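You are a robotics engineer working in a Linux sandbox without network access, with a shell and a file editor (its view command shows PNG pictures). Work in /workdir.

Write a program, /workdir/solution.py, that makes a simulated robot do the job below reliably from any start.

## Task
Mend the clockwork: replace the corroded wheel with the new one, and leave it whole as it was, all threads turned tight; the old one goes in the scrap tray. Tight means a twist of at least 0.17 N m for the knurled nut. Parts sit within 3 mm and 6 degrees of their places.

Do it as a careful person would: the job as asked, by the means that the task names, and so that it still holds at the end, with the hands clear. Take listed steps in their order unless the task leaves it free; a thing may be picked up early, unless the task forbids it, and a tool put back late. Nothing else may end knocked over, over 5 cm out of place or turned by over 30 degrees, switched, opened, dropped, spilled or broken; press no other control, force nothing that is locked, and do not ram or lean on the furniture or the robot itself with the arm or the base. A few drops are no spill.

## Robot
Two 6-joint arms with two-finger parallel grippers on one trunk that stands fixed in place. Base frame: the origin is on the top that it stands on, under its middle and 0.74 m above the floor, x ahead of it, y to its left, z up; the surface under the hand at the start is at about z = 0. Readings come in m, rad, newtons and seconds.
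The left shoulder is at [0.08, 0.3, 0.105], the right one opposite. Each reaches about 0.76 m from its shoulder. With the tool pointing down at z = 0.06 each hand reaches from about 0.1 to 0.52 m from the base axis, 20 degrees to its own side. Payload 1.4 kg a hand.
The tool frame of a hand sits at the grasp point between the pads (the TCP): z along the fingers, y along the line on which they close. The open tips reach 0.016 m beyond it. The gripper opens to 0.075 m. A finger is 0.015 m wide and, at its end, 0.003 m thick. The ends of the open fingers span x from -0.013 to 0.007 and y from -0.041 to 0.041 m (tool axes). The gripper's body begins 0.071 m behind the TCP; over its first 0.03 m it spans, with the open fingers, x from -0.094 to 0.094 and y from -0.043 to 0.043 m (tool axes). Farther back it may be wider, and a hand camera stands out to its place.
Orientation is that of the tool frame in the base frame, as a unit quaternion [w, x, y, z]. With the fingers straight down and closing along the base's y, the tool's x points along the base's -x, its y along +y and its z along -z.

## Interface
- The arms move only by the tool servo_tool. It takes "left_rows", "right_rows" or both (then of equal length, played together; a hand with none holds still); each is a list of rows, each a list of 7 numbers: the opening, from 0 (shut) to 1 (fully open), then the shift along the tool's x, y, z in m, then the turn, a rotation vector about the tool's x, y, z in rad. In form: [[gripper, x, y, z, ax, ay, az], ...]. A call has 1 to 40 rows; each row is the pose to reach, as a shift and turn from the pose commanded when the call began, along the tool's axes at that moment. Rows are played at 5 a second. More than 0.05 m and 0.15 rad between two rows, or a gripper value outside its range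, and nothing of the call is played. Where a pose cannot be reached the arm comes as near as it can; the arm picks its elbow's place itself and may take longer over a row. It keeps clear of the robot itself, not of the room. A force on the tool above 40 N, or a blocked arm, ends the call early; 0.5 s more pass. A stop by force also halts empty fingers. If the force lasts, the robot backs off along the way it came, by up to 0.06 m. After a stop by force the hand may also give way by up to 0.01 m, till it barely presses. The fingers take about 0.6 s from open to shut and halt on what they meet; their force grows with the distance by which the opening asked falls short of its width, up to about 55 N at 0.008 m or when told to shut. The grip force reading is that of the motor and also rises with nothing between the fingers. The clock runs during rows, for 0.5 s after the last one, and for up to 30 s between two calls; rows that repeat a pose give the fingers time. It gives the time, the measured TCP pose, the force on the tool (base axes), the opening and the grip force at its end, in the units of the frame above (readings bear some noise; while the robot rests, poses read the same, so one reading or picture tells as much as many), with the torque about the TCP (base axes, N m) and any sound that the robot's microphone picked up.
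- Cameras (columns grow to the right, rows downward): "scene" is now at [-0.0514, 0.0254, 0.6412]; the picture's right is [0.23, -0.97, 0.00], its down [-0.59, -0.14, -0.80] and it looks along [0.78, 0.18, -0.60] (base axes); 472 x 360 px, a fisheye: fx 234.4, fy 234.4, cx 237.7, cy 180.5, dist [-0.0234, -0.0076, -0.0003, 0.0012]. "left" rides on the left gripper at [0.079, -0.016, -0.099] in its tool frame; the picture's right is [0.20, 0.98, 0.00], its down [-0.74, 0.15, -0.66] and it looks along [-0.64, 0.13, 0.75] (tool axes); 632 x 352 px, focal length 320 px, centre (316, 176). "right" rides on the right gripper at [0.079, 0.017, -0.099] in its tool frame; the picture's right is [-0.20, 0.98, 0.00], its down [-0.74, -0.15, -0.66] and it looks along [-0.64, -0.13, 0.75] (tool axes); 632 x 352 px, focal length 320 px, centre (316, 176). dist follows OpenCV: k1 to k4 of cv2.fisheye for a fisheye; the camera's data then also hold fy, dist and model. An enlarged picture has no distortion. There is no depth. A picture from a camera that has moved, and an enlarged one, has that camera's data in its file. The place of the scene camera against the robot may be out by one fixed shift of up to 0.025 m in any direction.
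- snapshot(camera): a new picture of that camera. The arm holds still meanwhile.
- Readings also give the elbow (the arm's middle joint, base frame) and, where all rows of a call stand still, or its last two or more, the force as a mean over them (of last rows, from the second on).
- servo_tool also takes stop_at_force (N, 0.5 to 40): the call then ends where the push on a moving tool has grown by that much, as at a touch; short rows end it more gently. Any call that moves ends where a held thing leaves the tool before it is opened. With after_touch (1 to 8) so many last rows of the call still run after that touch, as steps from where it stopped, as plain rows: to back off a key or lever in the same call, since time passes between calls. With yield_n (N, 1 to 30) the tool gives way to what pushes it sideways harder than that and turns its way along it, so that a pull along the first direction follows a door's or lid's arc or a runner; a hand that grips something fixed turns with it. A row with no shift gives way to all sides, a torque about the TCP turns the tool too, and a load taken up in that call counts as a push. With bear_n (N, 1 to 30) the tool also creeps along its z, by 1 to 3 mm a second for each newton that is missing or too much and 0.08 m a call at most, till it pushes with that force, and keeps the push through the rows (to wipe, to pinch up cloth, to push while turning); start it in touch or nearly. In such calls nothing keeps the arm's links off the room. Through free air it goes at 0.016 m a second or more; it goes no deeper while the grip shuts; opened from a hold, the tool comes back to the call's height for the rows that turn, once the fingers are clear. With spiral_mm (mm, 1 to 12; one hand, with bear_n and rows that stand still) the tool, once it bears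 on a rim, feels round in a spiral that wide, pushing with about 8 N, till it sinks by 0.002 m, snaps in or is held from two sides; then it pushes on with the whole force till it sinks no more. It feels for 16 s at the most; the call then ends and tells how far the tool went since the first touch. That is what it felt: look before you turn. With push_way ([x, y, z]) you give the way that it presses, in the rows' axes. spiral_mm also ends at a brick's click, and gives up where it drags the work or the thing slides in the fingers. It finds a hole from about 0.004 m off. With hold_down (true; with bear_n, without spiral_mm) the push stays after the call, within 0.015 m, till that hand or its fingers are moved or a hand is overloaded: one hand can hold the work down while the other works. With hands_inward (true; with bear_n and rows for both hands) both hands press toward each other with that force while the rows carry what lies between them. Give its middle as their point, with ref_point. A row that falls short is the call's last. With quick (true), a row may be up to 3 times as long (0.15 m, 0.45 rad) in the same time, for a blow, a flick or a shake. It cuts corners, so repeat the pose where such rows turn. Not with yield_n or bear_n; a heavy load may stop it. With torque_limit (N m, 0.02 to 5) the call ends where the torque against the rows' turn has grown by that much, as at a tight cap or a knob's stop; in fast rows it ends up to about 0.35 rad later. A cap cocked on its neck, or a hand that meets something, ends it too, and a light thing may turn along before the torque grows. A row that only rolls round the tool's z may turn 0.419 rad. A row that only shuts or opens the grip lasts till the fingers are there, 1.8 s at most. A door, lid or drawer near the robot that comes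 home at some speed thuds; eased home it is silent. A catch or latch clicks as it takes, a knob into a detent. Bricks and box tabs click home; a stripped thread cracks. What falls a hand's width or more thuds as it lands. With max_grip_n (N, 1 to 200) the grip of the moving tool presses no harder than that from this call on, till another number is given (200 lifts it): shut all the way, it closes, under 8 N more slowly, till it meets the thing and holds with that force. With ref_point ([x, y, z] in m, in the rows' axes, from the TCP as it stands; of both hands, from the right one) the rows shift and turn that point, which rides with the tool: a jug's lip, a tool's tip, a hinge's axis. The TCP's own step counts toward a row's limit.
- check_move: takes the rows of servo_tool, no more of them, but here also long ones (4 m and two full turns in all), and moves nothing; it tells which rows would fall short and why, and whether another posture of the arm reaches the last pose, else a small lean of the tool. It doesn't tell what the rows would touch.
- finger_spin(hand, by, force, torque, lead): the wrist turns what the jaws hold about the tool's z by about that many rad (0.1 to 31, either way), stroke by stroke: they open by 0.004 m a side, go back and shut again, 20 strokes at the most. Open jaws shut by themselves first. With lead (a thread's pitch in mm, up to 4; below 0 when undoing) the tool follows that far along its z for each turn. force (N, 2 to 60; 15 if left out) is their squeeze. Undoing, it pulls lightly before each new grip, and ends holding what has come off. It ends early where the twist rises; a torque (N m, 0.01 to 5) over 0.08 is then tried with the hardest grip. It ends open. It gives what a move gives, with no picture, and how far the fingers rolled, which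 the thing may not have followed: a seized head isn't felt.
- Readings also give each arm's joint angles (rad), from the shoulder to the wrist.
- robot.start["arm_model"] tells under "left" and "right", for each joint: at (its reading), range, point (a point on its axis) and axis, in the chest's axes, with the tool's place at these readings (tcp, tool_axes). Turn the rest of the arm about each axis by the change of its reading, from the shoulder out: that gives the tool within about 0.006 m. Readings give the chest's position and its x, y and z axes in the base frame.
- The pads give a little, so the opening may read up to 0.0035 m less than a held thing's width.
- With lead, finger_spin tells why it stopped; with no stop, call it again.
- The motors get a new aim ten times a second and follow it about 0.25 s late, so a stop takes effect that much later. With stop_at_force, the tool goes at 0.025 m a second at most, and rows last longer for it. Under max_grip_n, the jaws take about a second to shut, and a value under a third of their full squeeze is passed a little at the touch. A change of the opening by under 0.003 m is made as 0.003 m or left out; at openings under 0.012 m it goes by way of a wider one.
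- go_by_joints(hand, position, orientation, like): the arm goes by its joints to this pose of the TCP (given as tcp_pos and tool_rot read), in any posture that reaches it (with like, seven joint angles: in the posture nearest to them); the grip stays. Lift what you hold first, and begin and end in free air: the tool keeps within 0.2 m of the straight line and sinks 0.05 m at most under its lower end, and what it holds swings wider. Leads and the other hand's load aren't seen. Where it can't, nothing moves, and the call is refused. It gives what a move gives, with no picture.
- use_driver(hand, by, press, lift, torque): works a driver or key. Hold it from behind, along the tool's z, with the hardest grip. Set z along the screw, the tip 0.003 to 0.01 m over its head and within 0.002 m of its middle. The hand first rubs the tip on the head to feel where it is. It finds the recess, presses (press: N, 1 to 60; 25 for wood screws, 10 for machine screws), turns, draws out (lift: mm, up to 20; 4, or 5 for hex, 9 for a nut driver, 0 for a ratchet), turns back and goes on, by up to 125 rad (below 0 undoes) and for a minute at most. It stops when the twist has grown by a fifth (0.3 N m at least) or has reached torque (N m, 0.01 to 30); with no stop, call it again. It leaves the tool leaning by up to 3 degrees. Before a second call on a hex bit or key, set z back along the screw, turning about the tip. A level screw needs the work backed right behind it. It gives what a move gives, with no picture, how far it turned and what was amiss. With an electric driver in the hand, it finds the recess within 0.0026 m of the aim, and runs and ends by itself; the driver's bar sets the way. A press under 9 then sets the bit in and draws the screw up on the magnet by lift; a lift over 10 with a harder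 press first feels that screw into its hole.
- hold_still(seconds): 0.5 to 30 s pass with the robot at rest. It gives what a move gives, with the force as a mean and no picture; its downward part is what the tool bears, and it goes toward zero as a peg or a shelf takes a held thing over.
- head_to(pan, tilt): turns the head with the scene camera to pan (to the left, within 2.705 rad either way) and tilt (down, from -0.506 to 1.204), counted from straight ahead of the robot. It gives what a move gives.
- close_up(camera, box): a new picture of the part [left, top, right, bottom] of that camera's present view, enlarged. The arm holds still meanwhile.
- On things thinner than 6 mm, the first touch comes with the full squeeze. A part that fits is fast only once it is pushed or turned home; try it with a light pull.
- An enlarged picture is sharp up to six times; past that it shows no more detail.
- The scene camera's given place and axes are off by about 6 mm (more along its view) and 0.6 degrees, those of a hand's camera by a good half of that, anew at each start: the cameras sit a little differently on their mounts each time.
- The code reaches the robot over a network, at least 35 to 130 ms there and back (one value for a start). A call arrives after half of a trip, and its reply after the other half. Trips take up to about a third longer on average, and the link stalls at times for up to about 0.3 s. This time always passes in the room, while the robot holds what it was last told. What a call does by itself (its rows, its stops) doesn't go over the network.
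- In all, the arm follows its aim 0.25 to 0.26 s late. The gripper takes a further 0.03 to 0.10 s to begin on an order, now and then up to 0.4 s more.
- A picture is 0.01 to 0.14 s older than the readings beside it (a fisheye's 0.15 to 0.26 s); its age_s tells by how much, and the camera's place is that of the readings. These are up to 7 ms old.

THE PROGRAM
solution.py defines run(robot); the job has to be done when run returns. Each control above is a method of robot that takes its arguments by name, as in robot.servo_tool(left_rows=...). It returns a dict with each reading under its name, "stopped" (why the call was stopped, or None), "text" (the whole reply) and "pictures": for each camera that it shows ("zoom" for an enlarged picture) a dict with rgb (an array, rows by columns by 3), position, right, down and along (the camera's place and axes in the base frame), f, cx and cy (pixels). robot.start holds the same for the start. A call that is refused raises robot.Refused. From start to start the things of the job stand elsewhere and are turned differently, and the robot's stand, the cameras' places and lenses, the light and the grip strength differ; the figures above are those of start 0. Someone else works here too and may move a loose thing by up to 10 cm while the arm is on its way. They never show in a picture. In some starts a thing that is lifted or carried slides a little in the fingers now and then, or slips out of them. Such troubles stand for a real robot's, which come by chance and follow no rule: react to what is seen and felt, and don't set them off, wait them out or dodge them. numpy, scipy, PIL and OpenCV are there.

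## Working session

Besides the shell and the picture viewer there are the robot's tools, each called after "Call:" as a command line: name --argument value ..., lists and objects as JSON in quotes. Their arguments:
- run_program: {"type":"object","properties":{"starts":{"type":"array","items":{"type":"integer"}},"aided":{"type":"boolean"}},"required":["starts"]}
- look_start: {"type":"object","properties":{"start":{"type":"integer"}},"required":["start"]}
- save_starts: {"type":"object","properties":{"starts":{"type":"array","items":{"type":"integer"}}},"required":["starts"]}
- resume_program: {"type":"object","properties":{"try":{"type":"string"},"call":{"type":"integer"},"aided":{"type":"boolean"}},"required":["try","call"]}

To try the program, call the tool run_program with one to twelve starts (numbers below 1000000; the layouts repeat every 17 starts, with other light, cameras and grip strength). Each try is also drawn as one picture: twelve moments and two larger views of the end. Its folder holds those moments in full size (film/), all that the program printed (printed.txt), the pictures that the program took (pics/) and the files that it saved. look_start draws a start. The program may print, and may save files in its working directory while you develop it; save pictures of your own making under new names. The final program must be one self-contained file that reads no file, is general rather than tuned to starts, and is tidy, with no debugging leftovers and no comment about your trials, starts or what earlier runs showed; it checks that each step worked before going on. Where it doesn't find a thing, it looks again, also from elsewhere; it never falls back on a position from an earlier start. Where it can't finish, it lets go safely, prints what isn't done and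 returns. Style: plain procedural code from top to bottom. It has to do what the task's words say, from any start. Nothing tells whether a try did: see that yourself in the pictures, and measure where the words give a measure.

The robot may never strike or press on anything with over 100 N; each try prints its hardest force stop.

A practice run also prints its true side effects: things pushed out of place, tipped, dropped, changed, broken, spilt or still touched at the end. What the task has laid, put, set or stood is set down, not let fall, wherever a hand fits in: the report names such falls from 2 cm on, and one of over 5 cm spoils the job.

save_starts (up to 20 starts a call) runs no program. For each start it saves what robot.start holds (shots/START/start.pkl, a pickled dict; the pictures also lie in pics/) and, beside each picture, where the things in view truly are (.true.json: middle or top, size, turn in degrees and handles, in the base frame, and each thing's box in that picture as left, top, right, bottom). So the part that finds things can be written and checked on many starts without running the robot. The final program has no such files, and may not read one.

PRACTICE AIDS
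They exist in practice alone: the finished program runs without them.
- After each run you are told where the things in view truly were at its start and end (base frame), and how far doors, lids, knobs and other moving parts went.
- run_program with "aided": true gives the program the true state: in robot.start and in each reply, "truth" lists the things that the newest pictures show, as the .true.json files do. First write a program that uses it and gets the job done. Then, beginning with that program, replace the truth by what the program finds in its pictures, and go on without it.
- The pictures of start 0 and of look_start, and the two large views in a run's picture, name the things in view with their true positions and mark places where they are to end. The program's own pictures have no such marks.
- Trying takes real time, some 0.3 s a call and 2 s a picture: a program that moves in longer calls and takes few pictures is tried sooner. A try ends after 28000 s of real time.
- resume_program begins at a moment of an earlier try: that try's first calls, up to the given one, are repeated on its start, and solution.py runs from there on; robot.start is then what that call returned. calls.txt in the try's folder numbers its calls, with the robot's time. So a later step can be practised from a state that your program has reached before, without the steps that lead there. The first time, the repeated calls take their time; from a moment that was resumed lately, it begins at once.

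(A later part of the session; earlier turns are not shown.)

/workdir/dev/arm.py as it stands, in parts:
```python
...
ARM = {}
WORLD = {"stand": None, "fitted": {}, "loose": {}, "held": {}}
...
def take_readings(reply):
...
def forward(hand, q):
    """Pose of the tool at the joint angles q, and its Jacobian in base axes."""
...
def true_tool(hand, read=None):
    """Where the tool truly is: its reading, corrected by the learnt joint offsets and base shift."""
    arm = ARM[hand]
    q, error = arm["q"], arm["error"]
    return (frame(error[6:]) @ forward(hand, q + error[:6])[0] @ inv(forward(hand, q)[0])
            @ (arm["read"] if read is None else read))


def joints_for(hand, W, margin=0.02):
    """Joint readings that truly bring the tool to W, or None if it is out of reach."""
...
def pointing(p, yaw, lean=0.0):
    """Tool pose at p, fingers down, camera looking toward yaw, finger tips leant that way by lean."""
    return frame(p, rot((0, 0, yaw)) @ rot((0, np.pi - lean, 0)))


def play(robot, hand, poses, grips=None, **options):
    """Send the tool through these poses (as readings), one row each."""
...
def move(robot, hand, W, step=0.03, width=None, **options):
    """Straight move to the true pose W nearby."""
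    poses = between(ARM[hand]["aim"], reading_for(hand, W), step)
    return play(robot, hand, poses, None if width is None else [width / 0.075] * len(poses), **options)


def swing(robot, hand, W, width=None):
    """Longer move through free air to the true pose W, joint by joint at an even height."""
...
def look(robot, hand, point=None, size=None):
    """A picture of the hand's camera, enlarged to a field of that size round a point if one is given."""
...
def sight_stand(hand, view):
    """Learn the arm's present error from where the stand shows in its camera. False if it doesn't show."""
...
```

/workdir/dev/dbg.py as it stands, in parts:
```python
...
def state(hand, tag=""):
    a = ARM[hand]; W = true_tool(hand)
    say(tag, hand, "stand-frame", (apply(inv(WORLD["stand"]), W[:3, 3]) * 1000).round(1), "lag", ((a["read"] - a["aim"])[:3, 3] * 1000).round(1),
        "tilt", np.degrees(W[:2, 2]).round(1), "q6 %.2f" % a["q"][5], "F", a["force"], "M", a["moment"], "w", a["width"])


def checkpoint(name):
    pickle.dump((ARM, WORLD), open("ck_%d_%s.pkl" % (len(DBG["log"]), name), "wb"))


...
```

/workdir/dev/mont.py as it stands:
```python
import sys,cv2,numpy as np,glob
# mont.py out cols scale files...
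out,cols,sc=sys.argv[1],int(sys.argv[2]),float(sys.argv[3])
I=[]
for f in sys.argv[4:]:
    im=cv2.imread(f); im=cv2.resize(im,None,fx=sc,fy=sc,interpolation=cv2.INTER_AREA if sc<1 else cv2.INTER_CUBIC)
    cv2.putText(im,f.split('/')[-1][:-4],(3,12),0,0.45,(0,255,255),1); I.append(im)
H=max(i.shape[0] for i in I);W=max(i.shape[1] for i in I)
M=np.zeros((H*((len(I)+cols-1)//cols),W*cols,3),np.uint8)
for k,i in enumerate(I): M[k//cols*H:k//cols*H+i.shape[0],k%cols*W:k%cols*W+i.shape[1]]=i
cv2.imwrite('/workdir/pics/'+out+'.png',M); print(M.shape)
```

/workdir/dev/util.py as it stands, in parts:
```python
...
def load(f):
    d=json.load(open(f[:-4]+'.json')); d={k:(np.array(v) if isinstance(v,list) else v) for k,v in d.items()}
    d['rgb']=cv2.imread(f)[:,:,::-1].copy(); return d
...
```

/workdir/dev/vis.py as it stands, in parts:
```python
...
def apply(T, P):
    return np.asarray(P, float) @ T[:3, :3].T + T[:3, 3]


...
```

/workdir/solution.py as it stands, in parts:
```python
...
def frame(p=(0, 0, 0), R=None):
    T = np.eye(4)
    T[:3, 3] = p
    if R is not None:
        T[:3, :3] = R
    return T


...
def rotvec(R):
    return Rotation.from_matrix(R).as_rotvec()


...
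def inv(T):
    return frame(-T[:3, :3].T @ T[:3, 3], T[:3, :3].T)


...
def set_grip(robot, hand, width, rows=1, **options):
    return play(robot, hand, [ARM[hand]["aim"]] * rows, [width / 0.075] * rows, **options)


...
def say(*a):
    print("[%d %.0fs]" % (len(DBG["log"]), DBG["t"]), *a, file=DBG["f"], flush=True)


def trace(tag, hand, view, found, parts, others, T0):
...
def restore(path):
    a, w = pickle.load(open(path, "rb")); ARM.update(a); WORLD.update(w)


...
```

```bash
cd /workdir; d=$(ls -d runs/* | tail -1); grep -v " v0" $d/trace.txt | cut -c1-170| sed 's/left stand-frame//'; cd $d; python3 /workdir/dev/mont.py a 3 0.7 $(ls pics/*_zoom.png | sort )
```

```text
[1 12s] back  [-87.9   1.1 103.3] lag [ 1.1 -0.4 -0.2] tilt [-0.2  0.1] q6 -1.30 F [ 1.2 -1.6  0.7] M [ 0.03 -0.02  0.06] w 0.04
[2 12s]   [-88.    1.7 102.3] lag [ 1.1 -0.4 -0.2] tilt [-0.1 -0. ] q6 -1.30 F [ 1.2 -1.6  0.7] M [ 0.03 -0.02  0.06] w 0.04
[4 13s] shut  [-88.7  -0.  102.2] lag [ 0.2  0.7 -1.4] tilt [-0.5  0.3] q6 -1.30 F [ 1.2 -1.6  0.9] M [0.11 0.23 0.04] w 0.0235
[5 19s] turned  [-86.9  -0.7 101.6] lag [-1.  -0.9 -3. ] tilt [-0.5  0.3] q6 1.34 F [-0.3 -1.4 -2.9] M [-0.11 -0.01 -0.04] w 0.0235
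[6 19s]   [-85.9  -1.4 102.1] lag [-1.  -0.9 -3. ] tilt [-0.5  0.2] q6 1.34 F [-0.3 -1.4 -2.9] M [-0.11 -0.01 -0.04] w 0.0235
[7 20s] pull  [-86.1  -1.7 102.4] lag [-2.3 -1.4 -6.2] tilt [-0.6  0.1] q6 1.34 F [-2.8 -2.1 -9.5] M [-0.12 -0.17  0.03] w 0.0235
[9 21s] open  [-87.2  -0.8 102.3] lag [-1.  -0.5 -2.2] tilt [-0.6  0. ] q6 1.34 F [-1.1 -0.2 -0.8] M [-0.04  0.    0.03] w 0.0365
[10 24s] back  [-87.7   1.  104.7] lag [ 0.9 -0.6  0.2] tilt [-0.1 -0.2] q6 -1.29 F [ 2.4 -1.4  2. ] M [ 0.02 -0.01  0.03] w 0.0365
[11 24s]   [-88.6   1.4 104.1] lag [ 0.9 -0.6  0.2] tilt [-0.  -0.3] q6 -1.29 F [ 2.4 -1.4  2. ] M [ 0.02 -0.01  0.03] w 0.0365
[13 25s] shut  [-88.8  -0.2 104.2] lag [ 0.2  0.9 -0.3] tilt [-0.3 -0. ] q6 -1.29 F [ 2.5 -1.2  1.7] M [ 0.1   0.28 -0.02] w 0.0237
[14 27s] turned  [-86.7  -1.  103.8] lag [-1.3 -0.9 -1.7] tilt [-0.5 -0.1] q6 1.33 F [ 1.  -1.6 -1.1] M [-0.09 -0.24 -0.02] w 0.0237
[15 27s]   [-86.2  -1.4 104.1] lag [-1.3 -0.9 -1.7] tilt [-0.6 -0.1] q6 1.33 F [ 1.  -1.6 -1.1] M [-0.09 -0.24 -0.02] w 0.0237
[16 28s] pull  [-86.6  -1.8 104.2] lag [-2.1 -0.9 -5.4] tilt [-0.8  0.1] q6 1.33 F [-2.  -1.8 -6.5] M [-0.17 -0.28 -0.01] w 0.0237
[18 30s] open  [-87.2  -0.7 105.2] lag [-0.9 -0.6 -0.3] tilt [-0.3 -0.2] q6 1.34 F [-1.6  0.4 -0.3] M [-0.02  0.   -0.05] w 0.0356
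[19 32s] back  [-88.    0.7 105.7] lag [ 0.7 -0.2  0.2] tilt [ 0. -0.] q6 -1.29 F [ 3.1 -2.   1.7] M [-0.05  0.03  0.02] w 0.0356
[20 32s]   [-88.2   0.6 105.3] lag [ 0.7 -0.2  0.2] tilt [ 0.1 -0.1] q6 -1.29 F [ 3.1 -2.   1.7] M [-0.05  0.03  0.02] w 0.0356
[22 33s] shut  [-88.5  -0.6 105.1] lag [-0.4  0.6 -0.4] tilt [-0.2 -0. ] q6 -1.29 F [ 0.5 -1.   0.5] M [0.03 0.14 0.03] w 0.0237
[23 36s] turned  [-86.5  -1.1 104.9] lag [-1.5 -1.1 -1.7] tilt [-0.7  0. ] q6 1.33 F [-3.1 -0.1 -4. ] M [-0.27 -0.33 -0.04] w 0.0237
[24 36s]   [-86.3  -1.  105.4] lag [-1.5 -1.1 -1.7] tilt [-0.8  0. ] q6 1.33 F [-3.1 -0.1 -4. ] M [-0.27 -0.33 -0.04] w 0.0237
[25 36s] pull  [-86.6  -1.4 105.5] lag [-1.7 -1.  -5.2] tilt [-0.7  0.1] q6 1.33 F [-2.7 -0.3 -5.7] M [-0.21 -0.27  0.02] w 0.0237
[27 38s] open  [-87.5  -0.7 105.7] lag [-0.8 -0.3 -0.9] tilt [-0.5 -0.1] q6 1.34 F [ 0.  -0.7 -0.4] M [-0.03  0.   -0.03] w 0.0356
[28 40s] back  [-88.9   0.7 106.1] lag [ 1.   0.7 -0.4] tilt [-0.2  0.1] q6 -1.29 F [-2.3  1.9 -1.3] M [ 0.02 -0.04  0.02] w 0.0356
[29 40s]   [-89.3   0.7 105.9] lag [ 1.   0.7 -0.4] tilt [-0.1  0.1] q6 -1.29 F [-2.3  1.9 -1.3] M [ 0.02 -0.04  0.02] w 0.0356
[31 42s] shut  [-88.9  -0.2 105.8] lag [ 0.1  1.  -0.7] tilt [-0.1  0.2] q6 -1.29 F [ 1.6 -0.5  0.5] M [ 0.01  0.04 -0.02] w 0.0235
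[32 45s] turned  [-86.8  -0.8 105.6] lag [-1.2 -1.  -2. ] tilt [-0.7 -0.1] q6 1.34 F [ 4.1 -1.9  0.8] M [-0.11  0.15 -0.07] w 0.0235
[33 45s]   [-86.5  -1.1 105.9] lag [-1.2 -1.  -2. ] tilt [-0.8 -0.1] q6 1.34 F [ 4.1 -1.9  0.8] M [-0.11  0.15 -0.07] w 0.0235
[34 46s] pull  [-86.7  -1.5 106.1] lag [-1.8 -0.8 -5.6] tilt [-1.  -0.1] q6 1.34 F [-1.2 -0.7 -2.7] M [ 0.    0.07 -0.04] w 0.0235
[36 48s] open  [-86.7  -0.7 106.8] lag [-1.1 -1.1 -0.7] tilt [-0.4  0. ] q6 1.34 F [-2.2  1.9 -2.8] M [-0.07  0.01  0.05] w 0.0365
[37 50s] back  [-88.2   1.  107.4] lag [ 1.1 -0.1 -0.1] tilt [-0.3 -0. ] q6 -1.29 F [ 1.9 -0.5  1. ] M [-0.02  0.    0.06] w 0.0365
[38 50s]   [-88.5   1.3 107.1] lag [ 1.1 -0.1 -0.1] tilt [-0.1 -0.1] q6 -1.29 F [ 1.9 -0.5  1. ] M [-0.02  0.    0.06] w 0.0365
[40 51s] shut  [-88.8  -0.1 107.1] lag [ 0.2  0.8 -0.4] tilt [-0.4  0.2] q6 -1.29 F [ 1.8 -0.4  1.5] M [0.04 0.1  0.04] w 0.0235
[41 54s] turned  [-86.8  -1.  106.5] lag [-1.3 -0.9 -2. ] tilt [-0.6 -0.1] q6 1.33 F [ 1.8 -1.1 -0.1] M [-0.26 -0.19 -0.05] w 0.0234
[42 54s]   [-86.4  -1.4 107. ] lag [-1.3 -0.9 -2. ] tilt [-0.7 -0.1] q6 1.33 F [ 1.8 -1.1 -0.1] M [-0.26 -0.19 -0.05] w 0.0234
[43 55s] pull  [-86.6  -1.7 107.1] lag [-2.1 -0.8 -5.5] tilt [-0.9 -0.1] q6 1.33 F [-0.8 -1.2 -4.2] M [-0.14 -0.23 -0.02] w 0.0234
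[45 57s] open  [-86.8  -1.1 106.9] lag [-1.4 -0.8 -1.7] tilt [-0.7 -0.1] q6 1.33 F [ 0.5 -0.6 -0.1] M [-0.02  0.02 -0.03] w 0.0364
[46 59s] back  [-87.6   0.6 108.8] lag [ 0.5 -0.5  0.3] tilt [-0.1 -0. ] q6 -1.29 F [ 0.3 -0.3 -1.9] M [-0.03 -0.05  0.06] w 0.0364
[47 59s]   [-87.6   0.8 108.4] lag [ 0.5 -0.5  0.3] tilt [-0. -0.] q6 -1.29 F [ 0.3 -0.3 -1.9] M [-0.03 -0.05  0.06] w 0.0364
[49 60s] shut  [-88.4  -0.5 108.3] lag [-0.3  0.5 -0.3] tilt [-0.1  0.2] q6 -1.29 F [ 1.6 -0.2  0.3] M [0.02 0.07 0.02] w 0.0234
[50 63s] turned  [-87.1  -0.5 107.8] lag [-0.8 -0.7 -1.8] tilt [-0.6  0. ] q6 1.33 F [ 1.4 -0.5 -0.9] M [-0.24 -0.12 -0.04] w 0.0234
[51 63s]   [-86.9  -1.  108.2] lag [-0.8 -0.7 -1.8] tilt [-0.7  0. ] q6 1.33 F [ 1.4 -0.5 -0.9] M [-0.24 -0.12 -0.04] w 0.0234
[52 64s] pull  [-86.9  -1.5 108.4] lag [-1.7 -0.6 -5.2] tilt [-0.8  0.1] q6 1.33 F [-1.3 -1.5 -1.5] M [-0.23 -0.2  -0.07] w 0.0234
[54 65s] open  [-86.8  -1.  108.7] lag [-1.4 -0.9 -0.9] tilt [-0.6 -0.1] q6 1.33 F [ 1.  -0.1  0. ] M [ 0.04  0.02 -0.02] w 0.0364
[55 68s] back  [-88.5   0.7 110. ] lag [0.9 0.3 0.4] tilt [-0.1  0.1] q6 -1.29 F [ 3.1 -1.9  1.3] M [0.02 0.   0.09] w 0.0364
[56 68s]   [-88.8   1.  109.6] lag [0.9 0.3 0.4] tilt [0. 0.] q6 -1.29 F [ 3.1 -1.9  1.3] M [0.02 0.   0.09] w 0.0364
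[58 69s] shut  [-88.7  -0.2 109.6] lag [0.  0.7 0.1] tilt [-0.2  0.3] q6 -1.29 F [ 1.2 -0.4  0. ] M [0.01 0.02 0.01] w 0.0237
[59 72s] turned  [-86.5  -1.  109.2] lag [-1.4 -1.1 -1.4] tilt [-0.6 -0.2] q6 1.33 F [ 1.7 -1.2  0.1] M [-0.31 -0.22 -0.07] w 0.0237
[60 72s]   [-86.2  -1.3 109.7] lag [-1.4 -1.1 -1.4] tilt [-0.7 -0.2] q6 1.33 F [ 1.7 -1.2  0.1] M [-0.31 -0.22 -0.07] w 0.0237
[61 72s] pull  [-86.3  -1.5 109.8] lag [-1.9 -1.2 -4.8] tilt [-0.6 -0.1] q6 1.33 F [ 3.2 -2.2 -0.7] M [-0.16  0.   -0.06] w 0.0237
[63 74s] open  [-87.1  -0.9 109.3] lag [-1.1 -0.7 -1.3] tilt [-0.5  0.1] q6 1.34 F [-0.4 -0.1  0.6] M [0.02 0.03 0.04] w 0.0357
[64 76s] back  [-87.8   0.8 110.9] lag [ 0.7 -0.4  0.3] tilt [-0.   0.1] q6 -1.29 F [ 2.2 -1.9  1.2] M [0.03 0.   0.07] w 0.0357
[65 76s]   [-88.4   1.1 110.4] lag [ 0.7 -0.4  0.3] tilt [0.1 0. ] q6 -1.29 F [ 2.2 -1.9  1.2] M [0.03 0.   0.07] w 0.0357
[67 78s] shut  [-88.9  -0.2 110. ] lag [ 0.1  1.  -0.5] tilt [-0.1  0.2] q6 -1.29 F [ 0.5 -0.2 -0.1] M [-0.05 -0.02  0.  ] w 0.0237
[68 81s] turned  [-86.8  -0.8 109.6] lag [-1.1 -1.  -2. ] tilt [-0.6  0. ] q6 1.33 F [ 0.7 -1.3  0.5] M [-0.14 -0.11 -0.09] w 0.0237
[69 81s]   [-86.1  -1.4 110.2] lag [-1.1 -1.  -2. ] tilt [-0.7  0. ] q6 1.33 F [ 0.7 -1.3  0.5] M [-0.14 -0.11 -0.09] w 0.0237
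[70 81s] pull  [-86.3  -1.8 110.4] lag [-2.2 -1.1 -5.3] tilt [-0.7  0.1] q6 1.33 F [-1.8  0.3 -1.9] M [-0.28 -0.21  0.01] w 0.0237
[72 83s] open  [-86.3  -1.3 110.1] lag [-1.7 -1.3 -1.5] tilt [-0.7 -0.1] q6 1.34 F [ 0.4 -1.3  0.5] M [-0.05  0.   -0.06] w 0.0356
[73 86s] back  [-87.9   1.2 111.4] lag [ 1.1 -0.4 -0.1] tilt [-0.1 -0.1] q6 -1.29 F [ 1.1 -1.2  0. ] M [-0.02 -0.01  0.07] w 0.0356
[74 86s]   [-88.3   1.7 111. ] lag [ 1.1 -0.4 -0.1] tilt [ 0.  -0.2] q6 -1.29 F [ 1.1 -1.2  0. ] M [-0.02 -0.01  0.07] w 0.0356
[76 87s] shut  [-88.8  -0.1 110.9] lag [ 0.2  0.7 -0.6] tilt [-0.2  0.1] q6 -1.29 F [1.2 0.8 1.3] M [-0.02  0.09  0.01] w 0.0234
[77 90s] turned  [-86.6  -0.5 110.6] lag [-0.9 -1.2 -2. ] tilt [-0.6 -0.1] q6 1.33 F [ 2.7 -2.2  0.1] M [-0.11 -0.02 -0.05] w 0.0234
[78 90s]   [-86.3  -1.2 110.9] lag [-0.9 -1.2 -2. ] tilt [-0.8 -0. ] q6 1.33 F [ 2.7 -2.2  0.1] M [-0.11 -0.02 -0.05] w 0.0234
[79 91s] pull  [-86.6  -1.9 111.4] lag [-2.2 -0.8 -5.3] tilt [-1.1  0.1] q6 1.33 F [-0.1 -0.7 -3.1] M [-0.13 -0.06 -0.02] w 0.0234
[81 92s] open  [-86.5  -0.9 112.3] lag [-1.3 -1.2 -0.2] tilt [-0.2 -0.2] q6 1.34 F [ 1.1 -0.1  1. ] M [-0.03  0.   -0.02] w 0.0364
(984, 1326, 3)
```

View /workdir/pics/a.png

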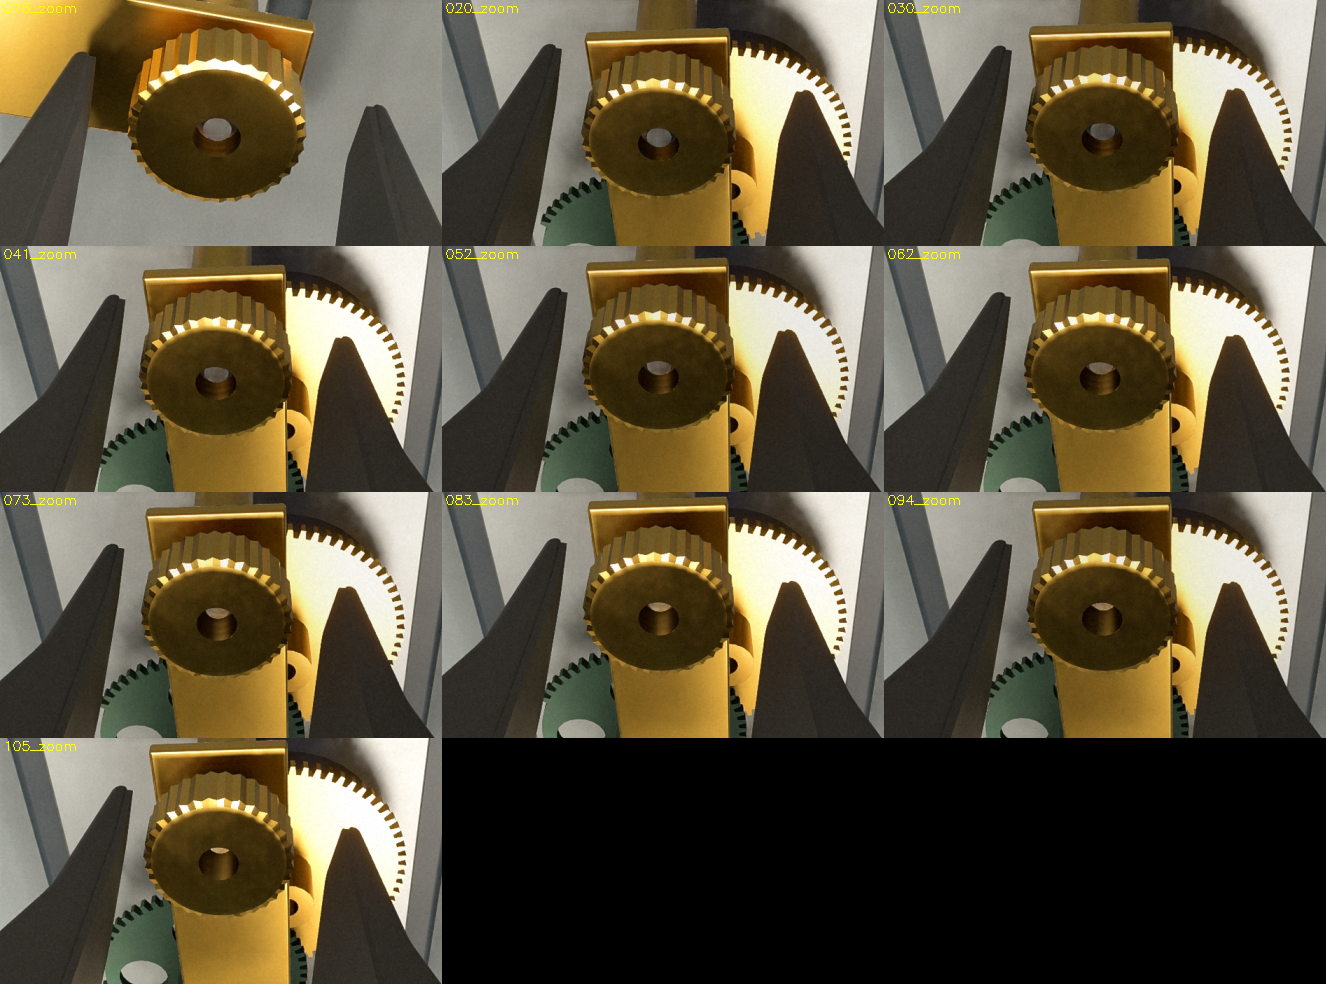

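```bash
cd /workdir/dev; tail -1 ../runs/008_start7/calls.txt; ls ../runs/008_start7/v*.pkl | tail -1; cat >> dbg.py <<'EOF'


def restore_v(robot, path):
    d = pickle.load(open(path, "rb")); ARM.update(d["ARM"]); WORLD.update(d["WORLD"])
    if "left_tcp_pos" in robot.start:
        take_readings(robot.start)
        for a in ARM.values(): a["aim"] = a["read"]; a["grip"] = a["width"] / 0.075
EOF
cat > e6.py <<'EOF'


def arc(h, p0, p1, y0, y1, rate=0.42):
    n = int(np.ceil(abs(y1 - y0) / rate))
    return [forward(h, joints_for(h, pointing(p0 + (p1 - p0) * i / n, y0 + (y1 - y0) * i / n)))[0] for i in range(1, n + 1)]


def main(robot):
    restore_v(robot, "/workdir/runs/008_start7/v018.pkl")
    h = "left"; S = WORLD["stand"]
    p = apply(S, (-0.088, 0, 0.1035 + 0.0043)); d = p - ARM[h]["point"][0]; b = np.arctan2(d[1], d[0]); y = b + 1.5
    move(robot, h, pointing(p, y)); turns = 4.27; A = 2.05
    for k in range(12):
        back = arc(h, p, p, y, b - A); p1 = p + (0, 0, 0.001 * 2 * A / 6.283); y = b + A
        fw = arc(h, p, p1 + (0, 0, 0.003), b - A, b + A)
        poses = [ARM[h]["aim"]] + back + [back[-1]] * 2 + fw
        grips = [0.034 / 0.075] * (len(back) + 2) + [0.0] * (len(fw) + 1)
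        play(robot, h, poses, grips, quick=True); p = p1; turns += 2 * A / 6.283
        state(h, "turns %.2f" % turns)
        if (ARM[h]["read"] - ARM[h]["aim"])[2, 3] > -0.002:
            move(robot, h, pointing(p + (0, 0, 0.007), y)); state(h, "pull")
            if (ARM[h]["read"] - ARM[h]["aim"])[2, 3] > -0.003: break
            move(robot, h, pointing(p, y))
    move(robot, h, pointing(p + (0, 0, 0.02), y)); state(h, "up")
    sight_stand(h, look(robot, h)); state(h)
    look(robot, h, true_tool(h)[:3, 3] - (0, 0, 0.012), 0.05)
    swing(robot, h, pointing(p + (0, 0, 0.035), b - 1.0)); sight_stand(h, look(robot, h)); state(h)
    look(robot, h, true_tool(h)[:3, 3] - (0, 0, 0.012), 0.025)
    look(robot, h, apply(S, (-0.088, 0, 0.09)), 0.025)
    checkpoint("off")
EOF
./mk e6.py
```

```text
95 92.5 s servo_tool
../runs/008_start7/v018.pkl
```

Call:
resume_program --try "008_start7" --call 95

```text
start 7: the program ran to its end; ended at 118 s after 13 calls; force stops 0; side effects: movement nut0 is still touched; picture: runs/009_start7/film.png
truly, at the start (base frame, m): movement stand middle [0.23, 0.073, 0.048], turned -108.0 degrees; spring barrel middle [0.253, 0.108, 0.043], turned -108.0 degrees; third wheel middle [0.229, 0.049, 0.059], turned -108.0 degrees; escape wheel middle [0.205, 0.025, 0.066], turned -108.0 degrees; new wheel middle [0.283, -0.309, 0.025], turned -169.0 degrees; dial bridge middle [0.23, 0.073, 0.09], turned -108.0 degrees; knurled nut middle [0.256, 0.157, 0.091], turned -108.0 degrees; knurled nut middle [0.203, -0.011, 0.091], turned -108.0 degrees; corroded wheel middle [0.221, 0.085, 0.052], turned -108.0 degrees; movement scrap top [0.445, 0.28, 0.004], turned -90.0 degrees; scrap tray middle [0.445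, 0.28, 0.011], turned -90.0 degrees; peg board middle [0.277, -0.276, 0.012], turned -120.0 degrees; dinner candle middle [0.45, 0.45, 0.038], turned -90.0 degrees; short candle cup middle [0.34, 0.465, 0.018], turned -90.0 degrees; dinner candle middle [0.45, 0.51, 0.038], turned -90.0 degrees; lens board middle [0.35, -0.51, 0.037], turned 0.0 degrees
truly, at the end (base frame, m): movement stand middle [0.23, 0.073, 0.048], turned -108.0 degrees; spring barrel middle [0.253, 0.108, 0.043], turned -108.0 degrees; third wheel middle [0.229, 0.049, 0.059], turned -108.0 degrees; escape wheel middle [0.205, 0.025, 0.066], turned -108.0 degrees; new wheel middle [0.283, -0.309, 0.025], turned -169.0 degrees; dial bridge middle [0.23, 0.073, 0.09], turned -108.0 degrees; knurled nut middle [0.26, 0.158, 0.131], turned 158.0 degrees; knurled nut middle [0.203, -0.011, 0.091], turned -108.0 degrees; corroded wheel middle [0.221, 0.085, 0.052], turned -108.0 degrees; movement scrap top [0.445, 0.28, 0.004], turned -90.0 degrees; peg board middle [0.277, -0.276, 0.012], turned -120.0 degrees; lens board middle [0.35, -0.51, 0.037], turned 0.0 degrees; card carrier middle [0.44, -0.51, 0.029], turned 0.0 degrees; scrap tray middle [0.445, 0.28, 0.011], turned -90.0 degrees; eye hood middle [0.249, -0.51, 0.031], turned 0.0 degrees; leaflet middle [0.626, -0.08, 0.133], turned -93.0 degrees
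```

```bash
cd /workdir; d=$(ls -d runs/* | tail -1); cat $d/trace.txt | cut -c1-170| sed 's/left stand-frame//'; cd $d; python3 /workdir/dev/mont.py a 2 1 $(ls pics/*_zoom.png | sort | tail -3) v002.jpg; tail -1 calls.txt; ls ck*
```

```text
[2 98s] turns 4.92  [-86.6   0.3 108.7] lag [-0.1 -1.4 -2.8] tilt [-0.6 -0.5] q6 1.89 F [-1.7 -0.5 -1.2] M [ 0.02 -0.14 -0.08] w 0.0237
[3 104s] turns 5.58  [-87.    0.  108.9] lag [-0.3 -1.  -3.3] tilt [-0.6 -0.1] q6 1.88 F [ 1.  -0.3  0.7] M [-0.24 -0.37 -0.06] w 0.0234
[4 110s] turns 6.23  [-87.1   0.3 113. ] lag [ 0.  -1.   0.3] tilt [-0.2 -0.1] q6 1.90 F [ 3.  -1.1  2.3] M [ 0.04  0.04 -0.03] w 0.0234
[5 111s] pull  [-87.9  -0.4 115.2] lag [-0.5 -0.  -1.5] tilt [-0.3  0. ] q6 1.90 F [-0.2 -0.2 -1.2] M [-0.04 -0.02 -0.03] w 0.0234
[6 111s] up  [-88.1  -0.1 128.6] lag [ 0.   0.2 -1.2] tilt [-0.3  0. ] q6 1.90 F [-0.1 -0.3 -1.6] M [-0.04 -0.01  0.01] w 0.0234
[7 111s] v001 stand left s 0.82 n 122 d [-0.8  1.  -0.7] [0.2 0.1 0.1]
[7 111s]   [-87.4  -1.1 129.3] lag [ 0.   0.2 -1.2] tilt [-0.5 -0. ] q6 1.90 F [-0.1 -0.3 -1.6] M [-0.04 -0.01  0.01] w 0.0234
[11 118s] v002 stand left s 0.79 n 316 d [ 0.8 -0.8  0.7] [-0.1 -0.1 -0.1]
[11 118s]   [-90.2   1.8 143.6] lag [ 1.5  1.2 -0.5] tilt [0.2 0.2] q6 -0.83 F [ 3.5 -2.4  1. ] M [0.03 0.02 0.03] w 0.0234
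(704, 1264, 3)
108 117.9 s close_up
ck_13_off.pkl
```

View /workdir/pics/a.png

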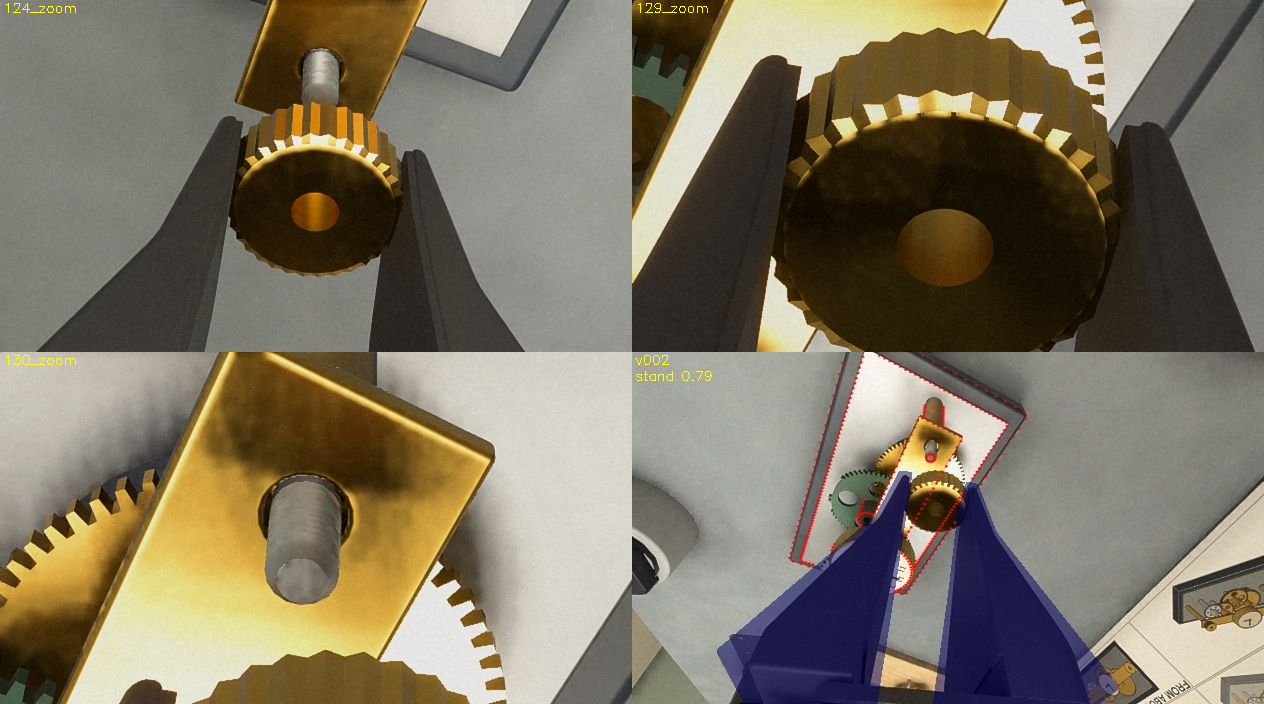

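```bash
cd /workdir/dev
cat > e7.py <<'EOF'


def arc(h, p0, p1, y0, y1, rate=0.42):
    n = int(np.ceil(abs(y1 - y0) / rate))
    return [forward(h, joints_for(h, pointing(p0 + (p1 - p0) * i / n, y0 + (y1 - y0) * i / n)))[0] for i in range(1, n + 1)]


def main(robot):
    restore("/workdir/runs/009_start7/ck_13_off.pkl")
    h = "left"; S = WORLD["stand"]
    p = apply(S, (-0.088, 0, 0.1035)); d = p - ARM[h]["point"][0]; b = np.arctan2(d[1], d[0]); y = b - 1.0
    Z = np.array([0, 0, 1.0]); A = 2.05
    move(robot, h, pointing(p + Z * 0.014, y)); sight_stand(h, look(robot, h)); state(h)
    for k in range(2):
        e = p + Z * 0.014 - true_tool(h)[:3, 3]
        play(robot, h, [frame(e) @ ARM[h]["aim"]]); state(h)
    for k in range(6):
        play(robot, h, [frame(-Z * 0.002) @ ARM[h]["aim"]]); state(h, "down")
    p = p + Z * 0.006
    fw = arc(h, p - Z * 0.003, p - Z * 0.003, y, b - A); play(robot, h, fw, quick=True); y = b - A; turns = 1.05 / 6.283; state(h, "first")
    for k in range(10):
        back = arc(h, p, p, y, b + A); p1 = p - Z * 0.001 * 2 * A / 6.283
        fw = arc(h, p - Z * 0.001, p1 - Z * 0.001, b + A, b - A)
        poses = [back[0] @ np.eye(4)][:0] + [ARM[h]["aim"]] + back + [back[-1]] * 2 + fw
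        grips = [0.034 / 0.075] * (len(back) + 2) + [0.0225 / 0.075] * (len(fw) + 1)
        r = play(robot, h, poses, grips, quick=True, torque_limit=0.15) if k > 6 else play(robot, h, poses, grips, quick=True)
        p = p1; turns += 2 * A / 6.283
        state(h, "turns %.2f grip %.1f" % (turns, r["left_grasp_force"]))
        if r["stopped"] or abs(ARM[h]["moment"][2]) > 0.15: break
    checkpoint("seated")
    set_grip(robot, h, 0.034); look(robot, h, p - Z * 0.01, 0.04)
    swing(robot, h, pointing(p, b + 0.5)); set_grip(robot, h, 0)
    for k in range(1, 22):
        r = move(robot, h, pointing(p, b + 0.5 - 0.04 * k))
        say(k, "yawlag %.3f" % rotvec((ARM[h]["read"] @ inv(ARM[h]["aim"]))[:3, :3])[2], ARM[h]["moment"], ARM[h]["force"], r["left_grasp_force"])
    set_grip(robot, h, 0.034); sight_stand(h, look(robot, h))
EOF
./mk e7.py
```

```text
(no output)
```

Call:
resume_program --try "009_start7" --call 108

```text
start 7: the program ran to its end; ended at 205 s after 48 calls; force stops 0; side effects: none; picture: runs/010_start7/film.png
truly, at the start (base frame, m): movement stand middle [0.23, 0.073, 0.048], turned -108.0 degrees; spring barrel middle [0.253, 0.108, 0.043], turned -108.0 degrees; third wheel middle [0.229, 0.049, 0.059], turned -108.0 degrees; escape wheel middle [0.205, 0.025, 0.066], turned -108.0 degrees; new wheel middle [0.283, -0.309, 0.025], turned -169.0 degrees; dial bridge middle [0.23, 0.073, 0.09], turned -108.0 degrees; knurled nut middle [0.256, 0.157, 0.091], turned -108.0 degrees; knurled nut middle [0.203, -0.011, 0.091], turned -108.0 degrees; corroded wheel middle [0.221, 0.085, 0.052], turned -108.0 degrees; movement scrap top [0.445, 0.28, 0.004], turned -90.0 degrees; scrap tray middle [0.445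, 0.28, 0.011], turned -90.0 degrees; peg board middle [0.277, -0.276, 0.012], turned -120.0 degrees; dinner candle middle [0.45, 0.45, 0.038], turned -90.0 degrees; short candle cup middle [0.34, 0.465, 0.018], turned -90.0 degrees; dinner candle middle [0.45, 0.51, 0.038], turned -90.0 degrees; lens board middle [0.35, -0.51, 0.037], turned 0.0 degrees
truly, at the end (base frame, m): movement stand middle [0.23, 0.073, 0.048], turned -108.0 degrees; spring barrel middle [0.254, 0.108, 0.043], turned -108.0 degrees; third wheel middle [0.229, 0.049, 0.059], turned -108.0 degrees; escape wheel middle [0.205, 0.025, 0.066], turned -108.0 degrees; new wheel middle [0.283, -0.309, 0.025], turned -169.0 degrees; dial bridge middle [0.23, 0.073, 0.09], turned -108.0 degrees; knurled nut middle [0.257, 0.157, 0.091], turned 124.0 degrees; knurled nut middle [0.203, -0.011, 0.091], turned -108.0 degrees; corroded wheel middle [0.221, 0.085, 0.052], turned -108.0 degrees; movement scrap top [0.445, 0.28, 0.004], turned -90.0 degrees; peg board middle [0.277, -0.276, 0.012], turned -120.0 degrees; lens board middle [0.35, -0.51, 0.037], turned 0.0 degrees; card carrier middle [0.44, -0.51, 0.029], turned 0.0 degrees; scrap tray middle [0.445, 0.28, 0.011], turned -90.0 degrees; eye hood middle [0.249, -0.51, 0.031], turned 0.0 degrees; leaflet middle [0.626, -0.08, 0.133], turned -93.0 degrees
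```

```bash
cd /workdir; d=$(ls -d runs/* | tail -1); cat $d/trace.txt | cut -c1-190| sed 's/left stand-frame//'
```

```text
[2 119s] v001 stand left s 0.85 n 276 d [ 0.  -0.1 -0. ] [-0.  -0.   0.1]
[2 119s]   [-89.5   2.1 118.6] lag [2.4 0.8 1. ] tilt [0.4 0.2] q6 -0.83 F [ 2.1 -1.9  1.4] M [0.05 0.01 0.01] w 0.0234
[3 120s]   [-88.3  -0.3 116.2] lag [ 2.1  1.1 -0.3] tilt [0.2 0.4] q6 -0.82 F [ 2.2 -3.3  1.8] M [-0.02  0.03  0.01] w 0.0234
[4 120s]   [-88.6  -0.8 116.1] lag [ 1.6  1.9 -1.7] tilt [-0.   0.5] q6 -0.82 F [ 1.2 -0.3 -1.1] M [-0.01 -0.04 -0.01] w 0.0234
[5 121s] down  [-87.8  -0.2 115.7] lag [ 1.9  1.  -0.1] tilt [0.2 0.3] q6 -0.82 F [ 0.9 -1.2  0.6] M [ 0.01  0.03 -0.05] w 0.0234
[6 122s] down  [-88.5  -0.6 114. ] lag [1.7 1.8 0.2] tilt [0.1 0.4] q6 -0.82 F [ 3.2 -3.7  0.9] M [0.03 0.02 0.05] w 0.0234
[7 123s] down  [-88.3  -1.4 112.1] lag [0.9 1.8 0.2] tilt [0.2 0.5] q6 -0.82 F [ 1.2 -0.4  0.5] M [0.03 0.05 0.01] w 0.0234
[8 124s] down  [-89.   -0.9 110.6] lag [1.6 2.3 0.8] tilt [0.2 0.5] q6 -0.82 F [ 1.4 -1.4  1.5] M [0.14 0.16 0.  ] w 0.0234
[9 124s] down  [-88.6  -1.  110.6] lag [1.4 2.  2.8] tilt [0.2 0.5] q6 -0.82 F [ 1.3 -0.9  1.9] M [ 0.01  0.14 -0.02] w 0.0234
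[10 125s] down  [-88.2  -1.1 110.1] lag [1.1 1.6 4.3] tilt [0.2 0.5] q6 -0.82 F [ 1.8 -2.1  5.6] M [-0.03  0.2  -0.03] w 0.0234
[11 126s] first  [-89.8   0.5 109.8] lag [1.1 1.6 3.4] tilt [ 0.3 -0.2] q6 -1.83 F [ 2.2 -4.1  3.9] M [0.37 0.3  0.06] w 0.0234
[12 132s] turns 0.82 grip 8.3  [-88.   -1.2 109.6] lag [-1.1  0.3  1.8] tilt [-0.4 -0.5] q6 -1.84 F [ 1.4 -3.3  3.9] M [0.05 0.12 0.06] w 0.0241
[13 138s] turns 1.47 grip 15.3  [-87.8  -1.4 109.4] lag [-1.4  0.2  2.3] tilt [-0.4 -0.4] q6 -1.84 F [ 0.  -4.5  3.5] M [0.13 0.02 0.07] w 0.0241
[14 143s] turns 2.12 grip 16.3  [-88.1  -0.9 108.6] lag [-0.8  0.4  2. ] tilt [-0.6 -0.2] q6 -1.84 F [ 0.4 -2.2  3.9] M [-0.02  0.07  0.05] w 0.0241
[15 149s] turns 2.78 grip 11.4  [-88.1  -1.  107.3] lag [-0.9  0.4  1.5] tilt [-0.4 -0.2] q6 -1.83 F [-1.1 -1.4  1.9] M [-0.02 -0.01  0.05] w 0.0241
[16 154s] turns 3.43 grip 10.9  [-87.8  -1.3 106.7] lag [-1.3  0.2  1.4] tilt [-0.5 -0.1] q6 -1.84 F [ 1.  -1.9  1.7] M [-0.09  0.04  0.1 ] w 0.0239
[17 160s] turns 4.08 grip 13.5  [-87.7  -1.5 106.8] lag [-1.5  0.1  2.2] tilt [-0.7 -0.2] q6 -1.84 F [ 0.8 -2.9  3.5] M [ 0.01 -0.06  0.07] w 0.0238
[18 166s] turns 4.73 grip 16.0  [-88.2  -1.  105.8] lag [-0.8  0.4  1.9] tilt [-0.3 -0.4] q6 -1.84 F [ 0.6 -1.7  3.7] M [-0.06  0.09  0.1 ] w 0.0241
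[19 172s] turns 5.39 grip 15.9  [-87.8  -1.4 105.1] lag [-1.4  0.2  1.8] tilt [-0.5 -0.1] q6 -1.83 F [ 1.1 -2.3  2.3] M [-0.07 -0.01  0.06] w 0.0241
[20 177s] turns 6.04 grip 11.6  [-88.1  -1.  104.2] lag [-0.9  0.4  1.5] tilt [-0.6 -0.2] q6 -1.83 F [-0.2  0.8  0. ] M [-0.15  0.02  0.12] w 0.0241
[21 184s] STOPPED servo_tool stopped in row 20 (left hand): the held thing left the tool; the commanded pose is now the measured one
[21 184s] servo_tool stopped in row 20 (left hand): the held thing left the tool; the commanded pose is now the measured one
[21 184s] turns 6.69 grip 0.0  [-76.7   7.3 102.8] lag [0. 0. 0.] tilt [ 0.7 -3.5] q6 -0.49 F [ 0.   0.4 -0.8] M [-0.05 -0.01  0.03] w 0.0213
[26 189s] 1 yawlag 0.027 [ 0.27 -0.1   0.13] [-0.7 -1.6 -1. ] 58.4
[27 190s] 2 yawlag 0.041 [ 0.38 -0.03  0.31] [ 1.8 -4.6  0.1] 58.3
[28 190s] 3 yawlag 0.035 [0.16 0.05 0.29] [ 0.4 -1.4  1.2] 58.1
[29 191s] 4 yawlag 0.039 [-0.11  0.12  0.31] [-0.4  1.  -0.5] 58.0
[30 192s] 5 yawlag 0.046 [-0.04  0.13  0.31] [-0.1  0.  -0.2] 57.8
[31 193s] 6 yawlag 0.050 [-0.08  0.13  0.4 ] [-0.2  1.   0.5] 58.2
[32 193s] 7 yawlag 0.053 [-0.02  0.12  0.42] [ 0.2  0.  -0.5] 58.4
[33 194s] 8 yawlag 0.059 [0.15 0.   0.46] [-1.4  1.5  0.3] 57.7
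[34 195s] 9 yawlag 0.060 [0.02 0.05 0.42] [-0.2  0.3 -0.1] 58.3
[35 196s] 10 yawlag 0.053 [ 0.21 -0.07  0.53] [-3.3 -0.1 -0.1] 58.2
[36 196s] 11 yawlag 0.062 [ 0.16 -0.12  0.39] [-1.4  0.5  0.4] 58.2
[37 197s] 12 yawlag 0.053 [ 0.16 -0.06  0.38] [-0.4 -0.7  0.1] 58.0
[38 198s] 13 yawlag 0.051 [-0.11  0.08  0.41] [-2.4  2.5  0.9] 58.1
[39 199s] 14 yawlag 0.043 [0.1  0.04 0.31] [ 0.  -1.4  0.7] 58.0
[40 199s] 15 yawlag 0.041 [-0.15  0.07  0.29] [3.3 0.  0.1] 57.8
[41 200s] 16 yawlag 0.047 [ 0.11 -0.13  0.32] [-0.2 -0.9 -0.9] 58.5
[42 201s] 17 yawlag 0.057 [-0.15  0.06  0.37] [ 0.9  1.2 -0.5] 58.5
[43 202s] 18 yawlag 0.063 [-0.02 -0.02  0.51] [-1.3  0.5  0.6] 58.1
[44 202s] 19 yawlag 0.066 [ 0.16 -0.16  0.52] [-0.9 -0.5  0.3] 57.7
[45 203s] 20 yawlag 0.071 [ 0.17 -0.25  0.55] [-1.2 -1.4 -0.2] 58.0
[46 204s] 21 yawlag 0.065 [ 0.07 -0.18  0.51] [-1.6 -0.6  0.3] 58.1
[48 205s] v002 stand left s 0.72 n 347 d [-0.3 -0.2 -0.3] [-0.  -0.1 -0.1]
```

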